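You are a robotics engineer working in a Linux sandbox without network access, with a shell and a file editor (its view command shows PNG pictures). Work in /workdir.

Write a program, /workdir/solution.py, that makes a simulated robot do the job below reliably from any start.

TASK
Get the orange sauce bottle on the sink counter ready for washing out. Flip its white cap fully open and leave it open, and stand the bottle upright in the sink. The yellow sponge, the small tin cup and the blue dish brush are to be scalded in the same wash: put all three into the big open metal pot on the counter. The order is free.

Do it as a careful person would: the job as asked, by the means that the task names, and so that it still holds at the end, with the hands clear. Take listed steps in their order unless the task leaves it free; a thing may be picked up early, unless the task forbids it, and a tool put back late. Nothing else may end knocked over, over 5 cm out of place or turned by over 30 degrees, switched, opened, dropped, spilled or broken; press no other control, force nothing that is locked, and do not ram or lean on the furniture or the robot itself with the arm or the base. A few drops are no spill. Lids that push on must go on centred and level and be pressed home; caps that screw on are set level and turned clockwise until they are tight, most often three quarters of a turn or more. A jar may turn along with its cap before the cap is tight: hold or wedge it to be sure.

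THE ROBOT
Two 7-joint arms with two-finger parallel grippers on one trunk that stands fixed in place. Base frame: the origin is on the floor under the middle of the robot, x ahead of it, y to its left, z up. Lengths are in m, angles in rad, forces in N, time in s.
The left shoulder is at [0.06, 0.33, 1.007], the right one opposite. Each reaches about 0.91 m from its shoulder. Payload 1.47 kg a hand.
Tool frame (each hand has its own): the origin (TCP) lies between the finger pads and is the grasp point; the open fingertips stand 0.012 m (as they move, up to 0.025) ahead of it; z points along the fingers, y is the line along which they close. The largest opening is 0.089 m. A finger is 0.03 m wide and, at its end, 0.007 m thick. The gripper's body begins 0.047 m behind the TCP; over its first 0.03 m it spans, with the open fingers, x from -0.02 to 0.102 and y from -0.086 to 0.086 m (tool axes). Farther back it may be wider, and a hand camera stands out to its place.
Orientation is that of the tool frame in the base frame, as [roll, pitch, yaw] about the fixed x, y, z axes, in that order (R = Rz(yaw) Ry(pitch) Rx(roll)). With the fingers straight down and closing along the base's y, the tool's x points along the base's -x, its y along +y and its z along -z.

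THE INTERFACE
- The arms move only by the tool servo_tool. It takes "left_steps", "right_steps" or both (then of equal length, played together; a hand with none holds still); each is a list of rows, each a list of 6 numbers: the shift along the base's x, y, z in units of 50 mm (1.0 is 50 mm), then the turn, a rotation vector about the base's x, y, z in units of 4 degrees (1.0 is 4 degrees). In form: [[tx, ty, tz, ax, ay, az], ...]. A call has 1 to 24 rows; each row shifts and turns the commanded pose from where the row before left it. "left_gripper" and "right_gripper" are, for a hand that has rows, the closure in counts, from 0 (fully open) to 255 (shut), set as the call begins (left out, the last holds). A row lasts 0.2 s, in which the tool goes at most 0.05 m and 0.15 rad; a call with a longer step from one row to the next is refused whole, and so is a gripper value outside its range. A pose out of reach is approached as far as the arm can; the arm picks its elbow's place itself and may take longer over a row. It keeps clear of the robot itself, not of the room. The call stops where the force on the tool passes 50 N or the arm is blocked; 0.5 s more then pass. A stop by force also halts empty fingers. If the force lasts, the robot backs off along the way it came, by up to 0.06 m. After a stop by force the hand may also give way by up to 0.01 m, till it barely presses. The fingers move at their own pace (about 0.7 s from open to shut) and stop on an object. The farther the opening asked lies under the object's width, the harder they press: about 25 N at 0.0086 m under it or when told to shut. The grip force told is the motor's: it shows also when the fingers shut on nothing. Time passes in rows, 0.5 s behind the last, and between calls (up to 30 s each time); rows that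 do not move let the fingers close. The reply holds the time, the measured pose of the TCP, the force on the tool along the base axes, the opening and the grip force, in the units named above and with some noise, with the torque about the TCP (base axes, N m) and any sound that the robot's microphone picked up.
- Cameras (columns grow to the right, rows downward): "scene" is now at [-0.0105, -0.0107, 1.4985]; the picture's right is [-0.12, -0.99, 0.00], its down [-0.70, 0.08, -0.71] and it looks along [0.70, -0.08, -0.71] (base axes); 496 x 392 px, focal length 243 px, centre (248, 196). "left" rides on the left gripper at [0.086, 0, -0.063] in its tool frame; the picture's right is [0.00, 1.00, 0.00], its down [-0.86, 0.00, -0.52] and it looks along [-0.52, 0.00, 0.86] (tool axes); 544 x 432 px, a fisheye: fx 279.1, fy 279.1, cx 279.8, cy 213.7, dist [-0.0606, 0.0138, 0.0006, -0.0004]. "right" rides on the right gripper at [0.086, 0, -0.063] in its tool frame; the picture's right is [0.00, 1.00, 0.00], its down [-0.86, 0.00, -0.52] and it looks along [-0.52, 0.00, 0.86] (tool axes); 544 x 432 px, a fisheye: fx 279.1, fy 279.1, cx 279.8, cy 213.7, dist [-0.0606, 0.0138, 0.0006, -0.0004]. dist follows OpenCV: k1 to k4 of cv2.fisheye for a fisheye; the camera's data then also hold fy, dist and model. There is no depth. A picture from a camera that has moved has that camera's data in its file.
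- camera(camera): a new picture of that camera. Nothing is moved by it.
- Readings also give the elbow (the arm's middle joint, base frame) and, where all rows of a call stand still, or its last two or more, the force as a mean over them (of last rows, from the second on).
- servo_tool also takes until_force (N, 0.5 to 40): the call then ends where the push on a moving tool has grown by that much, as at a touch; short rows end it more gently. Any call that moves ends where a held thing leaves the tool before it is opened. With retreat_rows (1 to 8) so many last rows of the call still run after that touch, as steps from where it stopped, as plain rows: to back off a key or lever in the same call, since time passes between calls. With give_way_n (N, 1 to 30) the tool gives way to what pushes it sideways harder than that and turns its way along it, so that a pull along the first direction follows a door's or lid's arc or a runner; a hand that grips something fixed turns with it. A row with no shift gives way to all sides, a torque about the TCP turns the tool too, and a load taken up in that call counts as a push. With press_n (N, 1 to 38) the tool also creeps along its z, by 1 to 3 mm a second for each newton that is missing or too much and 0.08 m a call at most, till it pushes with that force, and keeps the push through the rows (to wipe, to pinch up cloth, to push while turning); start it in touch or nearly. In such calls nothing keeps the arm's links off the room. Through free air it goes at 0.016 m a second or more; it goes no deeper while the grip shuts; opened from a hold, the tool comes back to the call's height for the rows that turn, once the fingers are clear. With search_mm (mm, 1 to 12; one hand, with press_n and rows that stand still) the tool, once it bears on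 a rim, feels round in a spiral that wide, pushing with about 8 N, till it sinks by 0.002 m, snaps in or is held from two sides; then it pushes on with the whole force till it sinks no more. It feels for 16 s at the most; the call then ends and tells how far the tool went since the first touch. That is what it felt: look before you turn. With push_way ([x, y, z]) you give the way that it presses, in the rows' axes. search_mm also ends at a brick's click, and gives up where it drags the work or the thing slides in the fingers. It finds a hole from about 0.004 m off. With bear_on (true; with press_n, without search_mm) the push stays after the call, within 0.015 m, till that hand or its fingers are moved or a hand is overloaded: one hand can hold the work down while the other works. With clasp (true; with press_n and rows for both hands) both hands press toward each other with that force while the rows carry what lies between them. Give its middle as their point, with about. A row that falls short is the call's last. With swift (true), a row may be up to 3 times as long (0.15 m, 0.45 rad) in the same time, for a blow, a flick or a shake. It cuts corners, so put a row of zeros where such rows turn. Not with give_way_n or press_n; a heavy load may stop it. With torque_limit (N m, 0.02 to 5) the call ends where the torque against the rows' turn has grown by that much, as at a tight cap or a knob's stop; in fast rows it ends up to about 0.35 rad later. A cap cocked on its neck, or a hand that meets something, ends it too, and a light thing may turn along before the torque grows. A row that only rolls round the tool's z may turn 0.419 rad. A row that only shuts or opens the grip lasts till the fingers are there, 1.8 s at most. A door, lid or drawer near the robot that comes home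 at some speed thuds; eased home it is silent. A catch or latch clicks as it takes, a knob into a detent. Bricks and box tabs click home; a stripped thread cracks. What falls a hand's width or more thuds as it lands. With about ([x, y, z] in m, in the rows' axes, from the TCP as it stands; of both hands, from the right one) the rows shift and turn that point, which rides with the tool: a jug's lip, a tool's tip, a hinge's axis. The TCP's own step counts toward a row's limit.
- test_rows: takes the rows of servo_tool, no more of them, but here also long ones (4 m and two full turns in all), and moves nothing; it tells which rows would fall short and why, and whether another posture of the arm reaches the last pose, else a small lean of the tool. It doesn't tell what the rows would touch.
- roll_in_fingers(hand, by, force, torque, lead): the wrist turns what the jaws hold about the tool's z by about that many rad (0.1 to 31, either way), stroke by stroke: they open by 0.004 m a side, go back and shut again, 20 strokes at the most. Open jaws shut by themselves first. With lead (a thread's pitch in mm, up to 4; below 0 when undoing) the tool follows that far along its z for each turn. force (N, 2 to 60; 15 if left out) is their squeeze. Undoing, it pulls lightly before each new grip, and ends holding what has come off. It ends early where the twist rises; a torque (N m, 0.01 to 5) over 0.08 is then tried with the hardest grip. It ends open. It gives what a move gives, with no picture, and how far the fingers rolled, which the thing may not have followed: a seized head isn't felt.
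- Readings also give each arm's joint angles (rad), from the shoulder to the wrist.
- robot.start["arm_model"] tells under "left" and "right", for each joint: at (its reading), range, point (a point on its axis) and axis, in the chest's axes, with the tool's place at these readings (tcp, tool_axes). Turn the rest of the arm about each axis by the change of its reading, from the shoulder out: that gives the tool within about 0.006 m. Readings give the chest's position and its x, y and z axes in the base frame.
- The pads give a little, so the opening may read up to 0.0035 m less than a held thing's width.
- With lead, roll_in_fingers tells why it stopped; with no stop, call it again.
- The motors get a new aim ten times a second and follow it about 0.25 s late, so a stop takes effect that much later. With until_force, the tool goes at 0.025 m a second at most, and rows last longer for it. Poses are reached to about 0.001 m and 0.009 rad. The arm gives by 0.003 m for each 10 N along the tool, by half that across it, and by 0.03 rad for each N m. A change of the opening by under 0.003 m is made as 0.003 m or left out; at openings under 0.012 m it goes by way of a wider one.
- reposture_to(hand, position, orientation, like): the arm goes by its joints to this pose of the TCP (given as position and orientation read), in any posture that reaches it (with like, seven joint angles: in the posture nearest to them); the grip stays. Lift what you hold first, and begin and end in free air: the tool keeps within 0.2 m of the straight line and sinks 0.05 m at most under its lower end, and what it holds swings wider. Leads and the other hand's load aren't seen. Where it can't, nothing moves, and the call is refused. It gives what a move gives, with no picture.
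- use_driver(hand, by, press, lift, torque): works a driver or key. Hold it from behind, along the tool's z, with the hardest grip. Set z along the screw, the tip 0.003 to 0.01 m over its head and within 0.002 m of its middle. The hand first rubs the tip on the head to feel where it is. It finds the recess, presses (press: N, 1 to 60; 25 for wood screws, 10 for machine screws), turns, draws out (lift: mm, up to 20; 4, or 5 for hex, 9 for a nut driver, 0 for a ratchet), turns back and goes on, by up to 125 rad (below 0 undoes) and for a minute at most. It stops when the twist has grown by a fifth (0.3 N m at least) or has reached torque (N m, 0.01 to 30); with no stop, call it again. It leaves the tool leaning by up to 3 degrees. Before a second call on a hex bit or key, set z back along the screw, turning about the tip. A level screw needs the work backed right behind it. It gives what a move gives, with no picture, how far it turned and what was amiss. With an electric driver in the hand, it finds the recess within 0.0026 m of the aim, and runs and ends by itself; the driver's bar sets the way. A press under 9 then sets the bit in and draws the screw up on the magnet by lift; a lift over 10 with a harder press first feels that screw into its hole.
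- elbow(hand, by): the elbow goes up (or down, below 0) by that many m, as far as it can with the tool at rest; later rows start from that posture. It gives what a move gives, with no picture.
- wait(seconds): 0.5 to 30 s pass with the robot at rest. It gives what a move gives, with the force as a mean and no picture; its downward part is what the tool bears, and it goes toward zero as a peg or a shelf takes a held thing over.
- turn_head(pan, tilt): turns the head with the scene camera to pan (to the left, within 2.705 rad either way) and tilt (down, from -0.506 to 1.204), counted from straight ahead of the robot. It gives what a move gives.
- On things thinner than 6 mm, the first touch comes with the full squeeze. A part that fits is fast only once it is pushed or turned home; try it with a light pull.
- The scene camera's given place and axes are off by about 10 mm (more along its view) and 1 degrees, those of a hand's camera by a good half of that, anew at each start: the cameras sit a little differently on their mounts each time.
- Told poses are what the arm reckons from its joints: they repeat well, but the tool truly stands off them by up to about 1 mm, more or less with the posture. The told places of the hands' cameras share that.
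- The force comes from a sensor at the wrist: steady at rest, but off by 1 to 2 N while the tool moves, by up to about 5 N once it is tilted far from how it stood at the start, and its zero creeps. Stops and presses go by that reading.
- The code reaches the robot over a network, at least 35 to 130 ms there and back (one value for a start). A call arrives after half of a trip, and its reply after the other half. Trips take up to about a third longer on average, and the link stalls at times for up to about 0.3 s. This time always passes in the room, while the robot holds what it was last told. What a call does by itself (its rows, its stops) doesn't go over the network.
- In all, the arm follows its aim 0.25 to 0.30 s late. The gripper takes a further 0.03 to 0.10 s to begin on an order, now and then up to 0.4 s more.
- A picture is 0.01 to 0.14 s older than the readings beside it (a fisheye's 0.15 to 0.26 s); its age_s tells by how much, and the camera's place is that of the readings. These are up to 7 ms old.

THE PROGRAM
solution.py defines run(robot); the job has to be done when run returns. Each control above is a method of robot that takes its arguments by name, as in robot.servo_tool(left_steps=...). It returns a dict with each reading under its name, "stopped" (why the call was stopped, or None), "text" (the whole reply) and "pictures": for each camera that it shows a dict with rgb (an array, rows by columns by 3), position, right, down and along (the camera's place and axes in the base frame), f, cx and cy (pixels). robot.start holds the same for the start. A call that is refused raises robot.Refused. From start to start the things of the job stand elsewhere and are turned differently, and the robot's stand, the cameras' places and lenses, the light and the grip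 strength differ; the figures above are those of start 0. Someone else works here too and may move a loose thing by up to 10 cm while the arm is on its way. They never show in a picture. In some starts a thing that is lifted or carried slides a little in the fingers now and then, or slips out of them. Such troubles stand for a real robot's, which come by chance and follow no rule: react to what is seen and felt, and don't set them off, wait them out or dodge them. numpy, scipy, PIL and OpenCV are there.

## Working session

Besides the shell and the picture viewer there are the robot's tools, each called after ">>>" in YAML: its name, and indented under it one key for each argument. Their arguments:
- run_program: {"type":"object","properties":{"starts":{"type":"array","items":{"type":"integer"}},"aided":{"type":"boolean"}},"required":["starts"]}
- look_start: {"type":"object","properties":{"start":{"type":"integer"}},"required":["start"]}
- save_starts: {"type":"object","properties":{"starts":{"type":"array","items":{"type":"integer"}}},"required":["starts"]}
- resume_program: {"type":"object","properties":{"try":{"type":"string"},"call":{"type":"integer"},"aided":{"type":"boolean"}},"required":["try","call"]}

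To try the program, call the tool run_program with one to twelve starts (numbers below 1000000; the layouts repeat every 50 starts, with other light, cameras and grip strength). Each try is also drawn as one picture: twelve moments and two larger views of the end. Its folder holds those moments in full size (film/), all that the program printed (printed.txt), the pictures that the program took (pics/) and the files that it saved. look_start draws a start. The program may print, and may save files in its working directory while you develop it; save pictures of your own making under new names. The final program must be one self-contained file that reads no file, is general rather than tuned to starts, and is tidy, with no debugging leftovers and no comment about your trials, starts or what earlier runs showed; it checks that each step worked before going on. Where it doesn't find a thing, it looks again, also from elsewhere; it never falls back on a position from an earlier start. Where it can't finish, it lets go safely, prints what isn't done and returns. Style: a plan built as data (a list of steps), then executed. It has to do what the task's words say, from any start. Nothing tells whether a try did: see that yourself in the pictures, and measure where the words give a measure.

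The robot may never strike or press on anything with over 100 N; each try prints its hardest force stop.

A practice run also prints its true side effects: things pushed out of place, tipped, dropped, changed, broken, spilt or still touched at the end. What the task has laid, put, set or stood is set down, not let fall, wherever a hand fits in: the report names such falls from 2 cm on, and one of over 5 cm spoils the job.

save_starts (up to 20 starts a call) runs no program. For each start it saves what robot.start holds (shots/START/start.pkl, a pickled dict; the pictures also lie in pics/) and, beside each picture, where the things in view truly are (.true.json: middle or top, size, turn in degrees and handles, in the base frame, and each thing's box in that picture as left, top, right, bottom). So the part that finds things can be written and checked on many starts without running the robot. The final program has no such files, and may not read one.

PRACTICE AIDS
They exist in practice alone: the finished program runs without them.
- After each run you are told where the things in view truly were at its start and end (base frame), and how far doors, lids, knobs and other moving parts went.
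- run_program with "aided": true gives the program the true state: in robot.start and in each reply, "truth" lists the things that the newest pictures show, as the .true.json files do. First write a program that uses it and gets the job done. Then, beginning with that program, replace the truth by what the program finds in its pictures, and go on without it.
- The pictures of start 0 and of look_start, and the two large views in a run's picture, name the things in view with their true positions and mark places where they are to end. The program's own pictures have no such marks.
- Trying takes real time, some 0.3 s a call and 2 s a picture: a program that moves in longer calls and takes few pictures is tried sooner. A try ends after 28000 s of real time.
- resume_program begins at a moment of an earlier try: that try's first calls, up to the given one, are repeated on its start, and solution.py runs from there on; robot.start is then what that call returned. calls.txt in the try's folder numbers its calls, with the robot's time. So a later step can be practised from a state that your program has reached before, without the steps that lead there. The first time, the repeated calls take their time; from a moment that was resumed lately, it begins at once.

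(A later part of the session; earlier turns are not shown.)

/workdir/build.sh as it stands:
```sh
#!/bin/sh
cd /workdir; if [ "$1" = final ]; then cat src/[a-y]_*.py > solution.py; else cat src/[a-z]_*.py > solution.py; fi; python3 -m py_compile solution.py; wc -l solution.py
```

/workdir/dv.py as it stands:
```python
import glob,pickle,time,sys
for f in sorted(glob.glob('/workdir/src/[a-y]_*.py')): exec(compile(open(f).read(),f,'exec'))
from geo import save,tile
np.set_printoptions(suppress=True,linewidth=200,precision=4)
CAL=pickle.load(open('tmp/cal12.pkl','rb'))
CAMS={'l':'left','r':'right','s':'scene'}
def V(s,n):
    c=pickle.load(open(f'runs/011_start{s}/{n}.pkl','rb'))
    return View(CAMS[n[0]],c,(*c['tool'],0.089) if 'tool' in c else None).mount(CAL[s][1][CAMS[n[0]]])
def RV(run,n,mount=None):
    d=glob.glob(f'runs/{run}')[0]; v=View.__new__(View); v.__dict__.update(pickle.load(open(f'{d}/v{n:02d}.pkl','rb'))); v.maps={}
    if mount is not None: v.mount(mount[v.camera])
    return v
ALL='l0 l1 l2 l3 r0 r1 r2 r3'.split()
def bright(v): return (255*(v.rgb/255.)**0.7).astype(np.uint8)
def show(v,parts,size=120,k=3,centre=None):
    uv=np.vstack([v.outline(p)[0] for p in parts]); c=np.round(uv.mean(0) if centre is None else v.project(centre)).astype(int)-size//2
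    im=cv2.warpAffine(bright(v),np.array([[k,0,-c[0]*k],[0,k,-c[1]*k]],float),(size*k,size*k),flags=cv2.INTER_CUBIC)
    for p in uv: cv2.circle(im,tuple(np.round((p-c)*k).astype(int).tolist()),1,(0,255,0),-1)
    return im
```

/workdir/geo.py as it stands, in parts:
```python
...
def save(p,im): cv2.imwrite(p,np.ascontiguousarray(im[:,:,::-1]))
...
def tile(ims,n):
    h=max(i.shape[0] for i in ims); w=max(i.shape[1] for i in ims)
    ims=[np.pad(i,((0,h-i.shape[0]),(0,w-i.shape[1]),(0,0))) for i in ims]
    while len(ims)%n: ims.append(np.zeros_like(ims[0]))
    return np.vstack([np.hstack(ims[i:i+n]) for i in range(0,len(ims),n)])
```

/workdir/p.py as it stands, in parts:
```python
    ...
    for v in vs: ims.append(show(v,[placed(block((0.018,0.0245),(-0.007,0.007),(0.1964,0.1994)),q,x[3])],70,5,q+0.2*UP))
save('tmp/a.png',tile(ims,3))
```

>>> run_program:
  starts: [0,1,2,3,4,5,6,9]

```text
start 0: the program ran to its end; ended at 554 s after 288 calls; force stops 0; side effects: none; picture: runs/023_start0/film.png
truly, at the start (base frame, m): 
truly, at the end (base frame, m): burger sauce bottle flip lid middle [0.53, 0.23, 1.03], turned to -0.0 degrees (shut 0.0, open 150.0); burger sauce bottle middle [0.53, 0.23, 0.928], turned 0.0 degrees; kitchen sink top [0.718, -0.275, 0.703], turned 0.0 degrees; kitchen sponge middle [0.703, 0.134, 0.848]; stock pot middle [0.727, 0.085, 0.92], turned -50.0 degrees; tin cup middle [0.706, 0.041, 0.861], turned 30.0 degrees; dish brush middle [0.726, 0.088, 0.901], turned 41.0 degrees; printed tea towel middle [0.614, 0.45, 0.831], its own corners [[0.514, 0.292, 0.831], [0.522, 0.293, 0.833], [0.497, 0.59, 0.833], [0.497, 0.589, 0.831]], 52% lying open; tap spout middle [0.75, -0.488, 1.177], turned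 to 0.0 degrees (shut -45.0, open 45.0)
truly, parts that move: burger sauce bottle flip lid turns from 0 (shut) to 150 (open) degrees: -0 at the start, -0 to -0 on the way, -0 at the end; tap spout turns from -45 (shut) to 45 (open) degrees: 0 at the start, 0 to 0 on the way, 0 at the end; kitchen tap turns from 0 (shut) to 180 (open) degrees: -0 at the start, -0 to -0 on the way, -0 at the end
survey 59 [ 0.72 -0.28] bo [-0.186  0.505] -90 br [-0.229  0.318] 85 sp [-0.187 -0.216] 60 cu [-0.025  0.542] 0
DROP sponge [-0.152  0.176  0.123]
Trouble in the step 'put the sponge into the pot': test drop
survey 200 [ 0.72 -0.28] bo [-0.186  0.505] -91 br [-0.229  0.318] 85 sp [-0.158  0.17 ] 88 cu [-0.025  0.543] 0
DROP cup [-0.024  0.557  0.07 ]
Trouble in the step 'put the cup into the pot': test drop
survey 345 [ 0.72 -0.28] bo [-0.186  0.505] -90 br [-0.229  0.318] 85 cu [0.084 0.601] 0
DROP brush [-0.185  0.325  0.052]
Trouble in the step 'put the brush into the pot': test drop
survey 489 [ 0.72 -0.28] bo [-0.186  0.505] -90 br [-0.159  0.322] 69
real 1229 views 57

start 1: the program ran to its end; ended at 820 s after 428 calls; force stops 0; side effects: tin cup was dropped, not set down; tin cup was let fall 13 cm into its place; picture: runs/023_start1/film.png
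truly, at the start (base frame, m): 
truly, at the end (base frame, m): burger sauce bottle flip lid middle [0.548, 0.285, 1.03], turned to -0.0 degrees (shut 0.0, open 150.0); burger sauce bottle middle [0.548, 0.285, 0.928], turned -97.0 degrees; kitchen sink top [0.768, -0.175, 0.703], turned 0.0 degrees; kitchen sponge middle [0.749, 0.227, 0.848]; stock pot middle [0.777, 0.185, 0.92], turned -50.0 degrees; tin cup middle [0.762, 0.358, 0.868], turned -46.0 degrees; dish brush middle [0.782, 0.177, 0.903], turned 35.0 degrees
truly, parts that move: burger sauce bottle flip lid turns from 0 (shut) to 150 (open) degrees: -0 at the start, -0 to -0 on the way, -0 at the end; kitchen tap turns from 0 (shut) to 180 (open) degrees: -0 at the start, -0 to -0 on the way, -0 at the end; tap spout turns from -45 (shut) to 45 (open) degrees: 0 at the start, 0 to 0 on the way, 0 at the end
survey 61 [ 0.77 -0.17] bo [-0.22   0.459] 170 br [-0.207  0.271] 90 sp [-0.185 -0.221] -118 cu [-0.028  0.542] 0
DROP sponge [-0.202  0.093  0.052]
Trouble in the step 'put the sponge into the pot': test drop
survey 210 [ 0.77 -0.17] bo [-0.22   0.459] 171 br [-0.207  0.271] 90 sp [-0.193  0.086] 87 cu [-0.028  0.543] 0
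DROP cup [-0.03   0.574  0.144]
Trouble in the step 'put the cup into the pot': test drop
survey 361 [ 0.77 -0.17] bo [-0.22   0.459] 171 br [-0.207  0.271] 90
Trouble in the step 'put the cup into the pot': the cup isn't where it was
survey 538 [ 0.77 -0.17] bo [-0.22   0.459] 171 br [-0.207  0.271] 90
Trouble in the step 'put the cup into the pot': the cup isn't where it was
survey 660 [ 0.77 -0.17] bo [-0.22   0.459] 171 br [-0.207  0.271] 90
DROP brush [-0.181  0.284  0.053]
Trouble in the step 'put the brush into the pot': test drop
survey 754 [ 0.77 -0.17] bo [-0.22   0.459] 171 br [-0.17   0.281] 71
Not done: put the cup into the pot
real 1873 views 99

start 2: the program ran to its end; ended at 712 s after 380 calls; force stops 0; side effects: tin cup was dropped, not set down; tin cup was let fall 7 cm into its place; picture: runs/023_start2/film.png
truly, at the start (base frame, m): 
truly, at the end (base frame, m): burger sauce bottle flip lid middle [0.497, 0.188, 1.03], turned to -0.0 degrees (shut 0.0, open 150.0); burger sauce bottle middle [0.497, 0.188, 0.928], turned 96.0 degrees; kitchen sink top [0.718, -0.325, 0.703], turned 0.0 degrees; kitchen sponge middle [0.708, 0.08, 0.848]; stock pot middle [0.727, 0.035, 0.92], turned -50.0 degrees; tin cup middle [0.753, 0.283, 0.869], turned 61.0 degrees; dish brush middle [0.728, 0.037, 0.899], turned 10.0 degrees; printed tea towel middle [0.614, 0.4, 0.831], its own corners [[0.514, 0.242, 0.831], [0.522, 0.243, 0.833], [0.497, 0.54, 0.833], [0.497, 0.54, 0.831]], 52% lying open
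truly, parts that move: burger sauce bottle flip lid turns from 0 (shut) to 150 (open) degrees: -0 at the start, -0 to -0 on the way, -0 at the end; kitchen tap turns from 0 (shut) to 180 (open) degrees: -0 at the start, -0 to -0 on the way, -0 at the end; tap spout turns from -45 (shut) to 45 (open) degrees: 0 at the start, 0 to 0 on the way, 0 at the end
survey 59 [ 0.72 -0.33] bo [-0.221  0.515] -176 br [-0.207  0.275] 90 sp [-0.187 -0.217] -122 cu [-0.027  0.545] 0
DROP sponge [-0.194  0.099  0.104]
Trouble in the step 'put the sponge into the pot': test drop
survey 203 [ 0.72 -0.33] bo [-0.22   0.515] -176 br [-0.206  0.275] 90 sp [-0.183  0.079] 85 cu [-0.027  0.545] 0
DROP cup [-0.028  0.565  0.09 ]
Trouble in the step 'put the cup into the pot': test drop
survey 347 [ 0.72 -0.33] bo [-0.221  0.515] -176 br [-0.206  0.275] 90
Trouble in the step 'put the cup into the pot': the cup isn't where it was
survey 449 [ 0.72 -0.33] bo [-0.22   0.515] -176 br [-0.206  0.275] 90
Trouble in the step 'put the cup into the pot': the cup isn't where it was
survey 546 [ 0.72 -0.33] bo [-0.221  0.515] -175 br [-0.206  0.275] 90
DROP brush [-0.183  0.282  0.05 ]
Trouble in the step 'put the brush into the pot': test drop
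survey 640 [ 0.72 -0.33] bo [-0.221  0.516] -175 br [-0.184  0.276] 92
Not done: put the cup into the pot
real 1620 views 84

start 3: the program ran to its end; ended at 753 s after 423 calls; force stops 0; side effects: tin cup was dropped, not set down; tin cup was let fall 6 cm into its place; picture: runs/023_start3/film.png
truly, at the start (base frame, m): 
truly, at the end (base frame, m): burger sauce bottle flip lid middle [0.492, 0.252, 1.03], turned to -0.0 degrees (shut 0.0, open 150.0); burger sauce bottle middle [0.492, 0.252, 0.928], turned -85.0 degrees; kitchen sink top [0.718, -0.225, 0.703], turned 0.0 degrees; kitchen sponge middle [0.696, 0.182, 0.848]; stock pot middle [0.727, 0.134, 0.92], turned -50.0 degrees; tin cup middle [0.762, 0.332, 0.868], turned 148.0 degrees; dish brush middle [0.723, 0.13, 0.893], turned -123.0 degrees; printed tea towel middle [0.614, 0.5, 0.831], its own corners [[0.514, 0.342, 0.831], [0.522, 0.343, 0.833], [0.497, 0.64, 0.833], [0.497, 0.64, 0.831]], 52% lying open; tap spout middle [0.75, -0.438, 1.177], turned to 0.0 degrees (shut -45.0, open 45.0); kitchen tap middle [0.75, -0.412, 1.04], turned to -0.0 degrees (shut 0.0, open 180.0)
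truly, parts that move: burger sauce bottle flip lid turns from 0 (shut) to 150 (open) degrees: -0 at the start, -0 to -0 on the way, -0 at the end; tap spout turns from -45 (shut) to 45 (open) degrees: 0 at the start, 0 to 0 on the way, 0 at the end; kitchen tap turns from 0 (shut) to 180 (open) degrees: -0 at the start, -0 to -0 on the way, -0 at the end
survey 60 [ 0.72 -0.22] bo [-0.224  0.476] -174 br [-0.206  0.272] 90 sp [-0.186 -0.218] 60 cu [-0.027  0.542] 0
DROP sponge [-0.186  0.111  0.123]
Trouble in the step 'put the sponge into the pot': test drop
survey 193 [ 0.72 -0.22] bo [-0.224  0.476] -174 br [-0.206  0.272] 90 sp [-0.187  0.111] 88 cu [-0.027  0.541] 0
DROP cup [-0.025  0.557  0.07 ]
Trouble in the step 'put the cup into the pot': test drop
survey 332 [ 0.72 -0.22] bo [-0.224  0.476] -175 br [-0.206  0.272] 90
Trouble in the step 'put the cup into the pot': the cup isn't where it was
survey 444 [ 0.72 -0.22] bo [-0.224  0.476] -176 br [-0.206  0.272] 90
Trouble in the step 'put the cup into the pot': the cup isn't where it was
survey 558 [ 0.72 -0.22] bo [-0.224  0.476] -175 br [-0.206  0.272] 90
DROP brush [-0.169  0.285  0.107]
Trouble in the step 'put the brush into the pot': test drop
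survey 647 [ 0.72 -0.22] bo [-0.224  0.476] -176 br [-0.119  0.255] 108
Not done: put the cup into the pot
real 1726 views 94

start 4: the program ran to its end; ended at 881 s after 524 calls; force stops 0; side effects: dish brush on the floor; picture: runs/023_start4/film.png
truly, at the start (base frame, m): 
truly, at the end (base frame, m): burger sauce bottle flip lid middle [0.43, 0.28, 1.03], turned to -0.0 degrees (shut 0.0, open 150.0); burger sauce bottle middle [0.43, 0.28, 0.928], turned 0.0 degrees; kitchen sink top [0.618, -0.225, 0.703], turned 0.0 degrees; kitchen sponge middle [0.602, 0.184, 0.848]; stock pot middle [0.627, 0.135, 0.92], turned -50.0 degrees; tin cup middle [0.523, 0.478, 0.859], turned 69.0 degrees; dish brush middle [0.281, 0.068, 0.016], turned 94.0 degrees; tap spout middle [0.65, -0.438, 1.177], turned to 0.0 degrees (shut -45.0, open 45.0); kitchen tap middle [0.65, -0.412, 1.04], turned to -0.0 degrees (shut 0.0, open 180.0); printed tea towel middle [0.512, 0.5, 0.831], its own corners [[0.411, 0.342, 0.831], [0.419, 0.344, 0.833], [0.396, 0.641, 0.833], [0.397, 0.64, 0.831]], 52% lying open
truly, parts that move: burger sauce bottle flip lid turns from 0 (shut) to 150 (open) degrees: -0 at the start, -0 to -0 on the way, -0 at the end; tap spout turns from -45 (shut) to 45 (open) degrees: 0 at the start, 0 to 0 on the way, 0 at the end; kitchen tap turns from 0 (shut) to 180 (open) degrees: -0 at the start, -0 to -0 on the way, -0 at the end; kitchen window turns from 0 (shut) to 16 (open) degrees: 0 at the start, 0 to 0 on the way, 0 at the end
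survey 60 [ 0.62 -0.23] bo [-0.188  0.506] 90 br [-0.224  0.285] -87 sp [-0.188 -0.217] 59 cu [-0.029  0.544] 0
DROP sponge [-0.201  0.102  0.07 ]
Trouble in the step 'put the sponge into the pot': test drop
survey 194 [ 0.62 -0.23] bo [-0.189  0.505] -90 br [-0.224  0.285] -87 sp [-0.195  0.11 ] 92 cu [-0.03   0.543] 0
DROP cup [-0.032  0.557  0.068]
Trouble in the step 'put the cup into the pot': test drop
survey 333 [ 0.62 -0.23] bo [-0.189  0.505] -91 br [-0.225  0.286] -87 cu [-0.089  0.71 ] 0
Trouble in the step 'put the cup into the pot': the cup isn't where it was
survey 404 [ 0.62 -0.23] bo [-0.189  0.505] -90 br [-0.224  0.285] -87 cu [-0.097  0.706] 0
Trouble in the step 'put the cup into the pot': the cup isn't where it was
survey 475 [ 0.62 -0.23] bo [-0.189  0.505] -90 br [-0.224  0.286] -87 cu [-0.09   0.709] 0
DROP brush [-0.173  0.304  0.132]
Trouble in the step 'put the brush into the pot': test drop
survey 565 [ 0.62 -0.23] bo [-0.188  0.505] 88 cu [-0.09   0.709] 0
Trouble in the step 'put the brush into the pot': the brush isn't seen
survey 722 [ 0.62 -0.23] bo [-0.189  0.505] -90 cu [-0.09   0.709] 0
Trouble in the step 'put the brush into the pot': the brush isn't seen
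survey 881 [ 0.62 -0.23] bo [-0.189  0.505] 91 cu [-0.097  0.706] 0
Not done: put the cup into the pot
Not done: put the brush into the pot
real 2079 views 129

start 5: the program ran to its end; ended at 706 s after 372 calls; force stops 0; side effects: tin cup was dropped, not set down; tin cup was let fall 5 cm into its place; picture: runs/023_start5/film.png
truly, at the start (base frame, m): 
truly, at the end (base frame, m): burger sauce bottle flip lid middle [0.53, 0.18, 1.03], turned to -0.0 degrees (shut 0.0, open 150.0); burger sauce bottle middle [0.53, 0.18, 0.928], turned 0.0 degrees; kitchen sink top [0.718, -0.325, 0.703], turned 0.0 degrees; kitchen sponge middle [0.706, 0.085, 0.848]; stock pot middle [0.726, 0.034, 0.92], turned -50.0 degrees; tin cup middle [0.798, 0.287, 0.857], turned -154.0 degrees; dish brush middle [0.723, 0.025, 0.889], turned -142.0 degrees; printed tea towel middle [0.614, 0.4, 0.831], its own corners [[0.514, 0.242, 0.831], [0.522, 0.243, 0.833], [0.497, 0.54, 0.833], [0.497, 0.54, 0.831]], 52% lying open
truly, parts that move: burger sauce bottle flip lid turns from 0 (shut) to 150 (open) degrees: -0 at the start, -0 to -0 on the way, -0 at the end; kitchen tap turns from 0 (shut) to 180 (open) degrees: -0 at the start, -0 to -0 on the way, -0 at the end; tap spout turns from -45 (shut) to 45 (open) degrees: 0 at the start, 0 to 0 on the way, 0 at the end
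survey 62 [ 0.72 -0.33] bo [-0.188  0.506] -92 br [-0.215  0.283] 91 sp [-0.186 -0.216] 59 cu [-0.029  0.544] 0
DROP sponge [-0.203  0.094  0.052]
Trouble in the step 'put the sponge into the pot': test drop
survey 202 [ 0.72 -0.33] bo [-0.188  0.506] -92 br [-0.215  0.283] 91 sp [-0.192  0.086] 92 cu [-0.03   0.544] 0
DROP cup [-0.029  0.558  0.07 ]
Trouble in the step 'put the cup into the pot': test drop
survey 345 [ 0.72 -0.33] bo [-0.188  0.506] 88 br [-0.215  0.283] 91 cu [0.081 0.613] 0
Trouble in the step 'put the cup into the pot': the cup isn't where it was
survey 424 [ 0.72 -0.33] bo [-0.188  0.506] -88 br [-0.215  0.282] 91 cu [0.082 0.613] 0
Trouble in the step 'put the cup into the pot': the cup isn't where it was
survey 502 [ 0.72 -0.33] bo [-0.188  0.506] 88 br [-0.215  0.283] 91 cu [0.082 0.613] 0
DROP brush [-0.166  0.293  0.183]
Trouble in the step 'put the brush into the pot': test drop
survey 594 [ 0.72 -0.33] bo [-0.188  0.505] -92 br [-0.164  0.178] 77 cu [0.082 0.612] 0
Not done: put the cup into the pot
real 1657 views 78

start 6: the program ran to its end; ended at 586 s after 310 calls; force stops 0; side effects: none; picture: runs/023_start6/film.png
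truly, at the start (base frame, m): 
truly, at the end (base frame, m): burger sauce bottle flip lid middle [0.494, 0.161, 1.03], turned to -0.0 degrees (shut 0.0, open 150.0); burger sauce bottle middle [0.494, 0.161, 0.928], turned 83.0 degrees; kitchen sink top [0.718, -0.325, 0.703], turned 0.0 degrees; kitchen sponge middle [0.704, 0.087, 0.848]; stock pot middle [0.726, 0.035, 0.92], turned -50.0 degrees; tin cup middle [0.7, -0.006, 0.861], turned -67.0 degrees; dish brush middle [0.728, 0.035, 0.901], turned -170.0 degrees; printed tea towel middle [0.614, 0.4, 0.831], its own corners [[0.514, 0.242, 0.831], [0.522, 0.243, 0.833], [0.497, 0.54, 0.833], [0.497, 0.539, 0.831]], 52% lying open
truly, parts that move: burger sauce bottle flip lid turns from 0 (shut) to 150 (open) degrees: -0 at the start, -0 to -0 on the way, -0 at the end; kitchen tap turns from 0 (shut) to 180 (open) degrees: -0 at the start, -0 to -0 on the way, -0 at the end; tap spout turns from -45 (shut) to 45 (open) degrees: 0 at the start, 0 to 0 on the way, 0 at the end
survey 58 [ 0.72 -0.33] bo [-0.222  0.486] 173 br [-0.206  0.274] 90 sp [-0.186 -0.218] 60 cu [-0.027  0.544] 0
DROP sponge [-0.188  0.101  0.088]
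Trouble in the step 'put the sponge into the pot': test drop
survey 197 [ 0.72 -0.33] bo [-0.222  0.486] 174 br [-0.206  0.274] 90 sp [-0.184  0.103] 90 cu [-0.026  0.543] 0
DROP cup [-0.029  0.585  0.183]
Trouble in the step 'put the cup into the pot': test drop
survey 343 [ 0.72 -0.33] bo [-0.222  0.486] 173 br [-0.206  0.274] 90 cu [-0.     0.576] 0
DROP brush [-0.168  0.28   0.151]
Trouble in the step 'put the brush into the pot': test drop
survey 481 [ 0.72 -0.33] bo [-0.222  0.486] 173 br [-0.188  0.226] 89
real 1306 views 60

start 9: the program ran to its end; ended at 652 s after 355 calls; force stops 0; side effects: none; picture: runs/023_start9/film.png
truly, at the start (base frame, m): 
truly, at the end (base frame, m): burger sauce bottle flip lid middle [0.44, 0.261, 1.03], turned to -0.0 degrees (shut 0.0, open 150.0); burger sauce bottle middle [0.44, 0.261, 0.928], turned 98.0 degrees; kitchen sink top [0.668, -0.225, 0.703], turned 0.0 degrees; kitchen sponge middle [0.649, 0.18, 0.848]; stock pot middle [0.677, 0.135, 0.92], turned -50.0 degrees; tin cup middle [0.654, 0.084, 0.861], turned -165.0 degrees; dish brush middle [0.675, 0.132, 0.895], turned -110.0 degrees; tap spout middle [0.7, -0.438, 1.177], turned to 0.0 degrees (shut -45.0, open 45.0); printed tea towel middle [0.564, 0.5, 0.831], its own corners [[0.464, 0.342, 0.831], [0.472, 0.343, 0.833], [0.447, 0.64, 0.833], [0.447, 0.639, 0.831]], 52% lying open; kitchen tap middle [0.7, -0.412, 1.04], turned to -0.0 degrees (shut 0.0, open 180.0)
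truly, parts that move: burger sauce bottle flip lid turns from 0 (shut) to 150 (open) degrees: -0 at the start, -0 to -0 on the way, -0 at the end; tap spout turns from -45 (shut) to 45 (open) degrees: 0 at the start, 0 to 0 on the way, 0 at the end; kitchen tap turns from 0 (shut) to 180 (open) degrees: -0 at the start, -0 to -0 on the way, -0 at the end; kitchen window turns from 0 (shut) to 16 (open) degrees: 0 at the start, 0 to 0 on the way, 0 at the end
survey 60 [ 0.67 -0.22] bo [-0.226  0.484] -173 br [-0.206  0.271] 90 sp [-0.187 -0.218] 60 cu [-0.026  0.541] 0
DROP sponge [-0.177  0.121  0.161]
Trouble in the step 'put the sponge into the pot': test drop
survey 196 [ 0.67 -0.22] bo [-0.226  0.484] -173 br [-0.206  0.271] 90 sp [-0.168  0.123] 97 cu [-0.029  0.541] 0
DROP cup [-0.031  0.575  0.139]
Trouble in the step 'put the cup into the pot': test drop
survey 339 [ 0.67 -0.22] bo [-0.226  0.484] -172 br [-0.206  0.271] 90 cu [0.019 0.516] 0
DROP brush [-0.161  0.288  0.169]
Trouble in the step 'put the brush into the pot': test drop
survey 476 [ 0.67 -0.22] bo [-0.226  0.484] -173
real 1436 views 74
```

```bash
cd /workdir; ./build.sh; for s in 1 2 3 4 5 0 6 9; do echo == $s; grep -n -B1 "CONFIRM cup" runs/023_start$s/log.txt | grep -v '^--' | sed -e 's/np.float64//g' | cut -c1-170 | tr '\n' ' ' | sed 's/[0-9]*-  view/\n view/g'; echo; done
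```

```text
1639 solution.py
== 1

 view 28 left 153:CONFIRM cup [0.7413 0.3682 0.8282] yaw 0.0 lid 0 shift [ 1.4 -0.6  0. ] 0.0 cert [(0.77)] 
 view 29 left 158:CONFIRM cup [0.7413 0.3681 0.8282] yaw 0.0 lid 0 shift [-0.  -0.1  0. ] 0.0 cert [(0.77), (0.65)] 
 view 56 right 246:CONFIRM cup [ 0.8206 -0.0778  0.7012] yaw 0.0 lid 0 shift [19.7 -8.2  0. ] 0.0 cert [(0.29)] 
 view 74 left 303:CONFIRM cup [0.6892 0.6167 0.8282] yaw 0.0 lid 0 shift [2.4 0.2 0. ] 0.0 cert [(0.42)] 
 view 75 left 308:CONFIRM cup [0.6908 0.6151 0.8282] yaw 0.0 lid 0 shift [ 1.6 -1.6  0. ] 0.0 cert [(0.39), (0.27)] 
== 2

 view 28 left 152:CONFIRM cup [0.6934 0.2179 0.8301] yaw 0.0 lid 0 shift [2.5 1.  0. ] 0.0 cert [(0.64)] 
 view 29 left 157:CONFIRM cup [0.6922 0.2181 0.8301] yaw 0.0 lid 0 shift [-1.2  0.3  0. ] 0.0 cert [(0.57), (0.6)] 
 view 44 left 217:CONFIRM cup [0.7627 0.2839 0.8301] yaw 0.0 lid 0 shift [-4.6  7.6  0. ] 0.0 cert [(0.35)] 
 view 45 left 222:CONFIRM cup [0.7622 0.284  0.8301] yaw 0.0 lid 0 shift [-0.5  0.1  0. ] 0.0 cert [(0.34), (0.11)] 
 view 60 left 273:CONFIRM cup [0.7725 0.3749 0.8301] yaw 0.0 lid 0 shift [4.  4.2 0. ] 0.0 cert [(0.3)] 
== 3

 view 28 left 151:CONFIRM cup [0.6927 0.3176 0.8316] yaw 0.0 lid 0 shift [3.2 0.2 0. ] 0.0 cert [(0.76)] 
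 view 29 left 156:CONFIRM cup [0.6913 0.3199 0.8316] yaw 0.0 lid 0 shift [-1.4  2.2  0. ] 0.0 cert [(0.72), (0.69)] 
 view 47 left 223:CONFIRM cup [0.7658 0.5598 0.8316] yaw 0.0 lid 0 shift [3.8 6.4 0. ] 0.0 cert [(0.36)] 
 view 48 left 228:CONFIRM cup [0.7658 0.5598 0.8316] yaw 0.0 lid 0 shift [-0.   0.1  0. ] 0.0 cert [(0.36), (0.07)] 
 view 66 left 286:CONFIRM cup [0.7657 0.5599 0.8316] yaw 0.0 lid 0 shift [2.9 7.3 0. ] 0.0 cert [(0.35)] 
 view 67 left 291:CONFIRM cup [0.7658 0.56   0.8316] yaw 0.0 lid 0 shift [0.1 0.2 0. ] 0.0 cert [(0.35), (0.06)] 
== 4

 view 28 left 151:CONFIRM cup [0.589  0.3185 0.8289] yaw 0.0 lid 0 shift [0.7 2.  0. ] 0.0 cert [(0.68)] 
 view 29 left 156:CONFIRM cup [0.5891 0.3179 0.8289] yaw 0.0 lid 0 shift [ 0.1 -0.6  0. ] 0.0 cert [(0.67), (0.53)] 
 view 39 left 205:CONFIRM cup [0.5326 0.4822 0.8289] yaw 0.0 lid 0 shift [ 4.  -1.6  0. ] 0.0 cert [(0.52)] 
 view 40 left 210:CONFIRM cup [0.5324 0.4822 0.8289] yaw 0.0 lid 0 shift [-0.2  0.   0. ] 0.0 cert [(0.52), (0.13)] 
 view 50 left 250:CONFIRM cup [0.524  0.4761 0.8289] yaw 0.0 lid 0 shift [ 3.  -3.4  0. ] 0.0 cert [(1.15)] 
 view 51 left 255:CONFIRM cup [0.5239 0.4764 0.8289] yaw 0.0 lid 0 shift [-0.2  0.3  0. ] 0.0 cert [(1.14), (0.26)] 
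== 5

 view 28 left 151:CONFIRM cup [0.691  0.2177 0.8283] yaw 0.0 lid 0 shift [ 2.8 -0.5  0. ] 0.0 cert [(0.99)] 
 view 29 left 156:CONFIRM cup [0.6904 0.2177 0.8283] yaw 0.0 lid 0 shift [-0.6  0.   0. ] 0.0 cert [(0.95), (0.63)] 
 view 39 left 205:CONFIRM cup [0.7984 0.2879 0.8283] yaw 0.0 lid 0 shift [-1.   1.1  0. ] 0.0 cert [(0.88)] 
 view 40 left 210:CONFIRM cup [0.7986 0.288  0.8283] yaw 0.0 lid 0 shift [0.2 0.1 0. ] 0.0 cert [(0.88), (0.18)] 
 view 50 left 250:CONFIRM cup [0.7974 0.2863 0.8283] yaw 0.0 lid 0 shift [-2.5 -0.7  0. ] 0.0 cert [(0.93)] 
 view 51 left 255:CONFIRM cup [0.7974 0.2865 0.8283] yaw 0.0 lid 0 shift [0.1 0.2 0. ] 0.0 cert [(0.93), (0.18)] 
== 0

 view 28 left 150:CONFIRM cup [0.6927 0.2666 0.8314] yaw 0.0 lid 0 shift [1.7 0.1 0. ] 0.0 cert [(0.97)] 
 view 29 left 155:CONFIRM cup [0.692  0.2675 0.8314] yaw 0.0 lid 0 shift [-0.6  0.9  0. ] 0.0 cert [(0.92), (0.63)] 
 view 39 left 204:CONFIRM cup [0.7959 0.3235 0.8314] yaw 0.0 lid 0 shift [-4.4 -1.9  0. ] 0.0 cert [(0.91)] 
 view 40 left 209:CONFIRM cup [0.7947 0.3237 0.8314] yaw 0.0 lid 0 shift [-1.2  0.2  0. ] 0.0 cert [(0.87), (0.4)] 
== 6

 view 28 left 151:CONFIRM cup [0.6918 0.2193 0.8312] yaw 0.0 lid 0 shift [2.1 2.5 0. ] 0.0 cert [(0.74)] 
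 view 29 left 156:CONFIRM cup [0.6919 0.2194 0.8312] yaw 0.0 lid 0 shift [0.  0.1 0. ] 0.0 cert [(0.74), (0.74)] 
 view 39 left 205:CONFIRM cup [0.7161 0.252  0.8312] yaw 0.0 lid 0 shift [0.5 1.8 0. ] 0.0 cert [(0.7)] 
 view 40 left 210:CONFIRM cup [0.7154 0.2512 0.8312] yaw 0.0 lid 0 shift [-0.6 -0.8  0. ] 0.0 cert [(0.64), (0.77)] 
== 9

 view 28 left 151:CONFIRM cup [0.6398 0.3172 0.8309] yaw 0.0 lid 0 shift [2.9 0.1 0. ] 0.0 cert [(0.62)] 
 view 29 left 156:CONFIRM cup [0.6409 0.3193 0.8309] yaw 0.0 lid 0 shift [1.1 2.1 0. ] 0.0 cert [(0.62), (0.71)] 
 view 39 left 205:CONFIRM cup [0.6858 0.2934 0.8309] yaw 0.0 lid 0 shift [0.4 1.3 0. ] 0.0 cert [(0.82)] 
 view 40 left 210:CONFIRM cup [0.687  0.2938 0.8309] yaw 0.0 lid 0 shift [1.2 0.4 0. ] 0.0 cert [(0.79), (0.65)] 
```

```bash
cd /workdir; cat > tmp/multi.py <<'E'
import sys; sys.path.insert(0,'/workdir')
from dv import *
ims=[]
for a in sys.argv[2:]:
    s,ns=a.split(':')
    for n in ns.split(','):
        im=bright(RV(f'{sys.argv[1]}_start{s}',int(n))); im=cv2.resize(im,None,fx=0.75,fy=0.75,interpolation=cv2.INTER_AREA)
        cv2.putText(im,f'{s}:{n}',(4,20),0,0.7,(0,255,0),2); ims.append(im)
save('tmp/a.png',tile(ims,4))
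E
python3 tmp/multi.py 023 1:31,32 2:44,45 3:31,32 4:39,40 5:39,40 0:39,40
```

```text
(no output)
```

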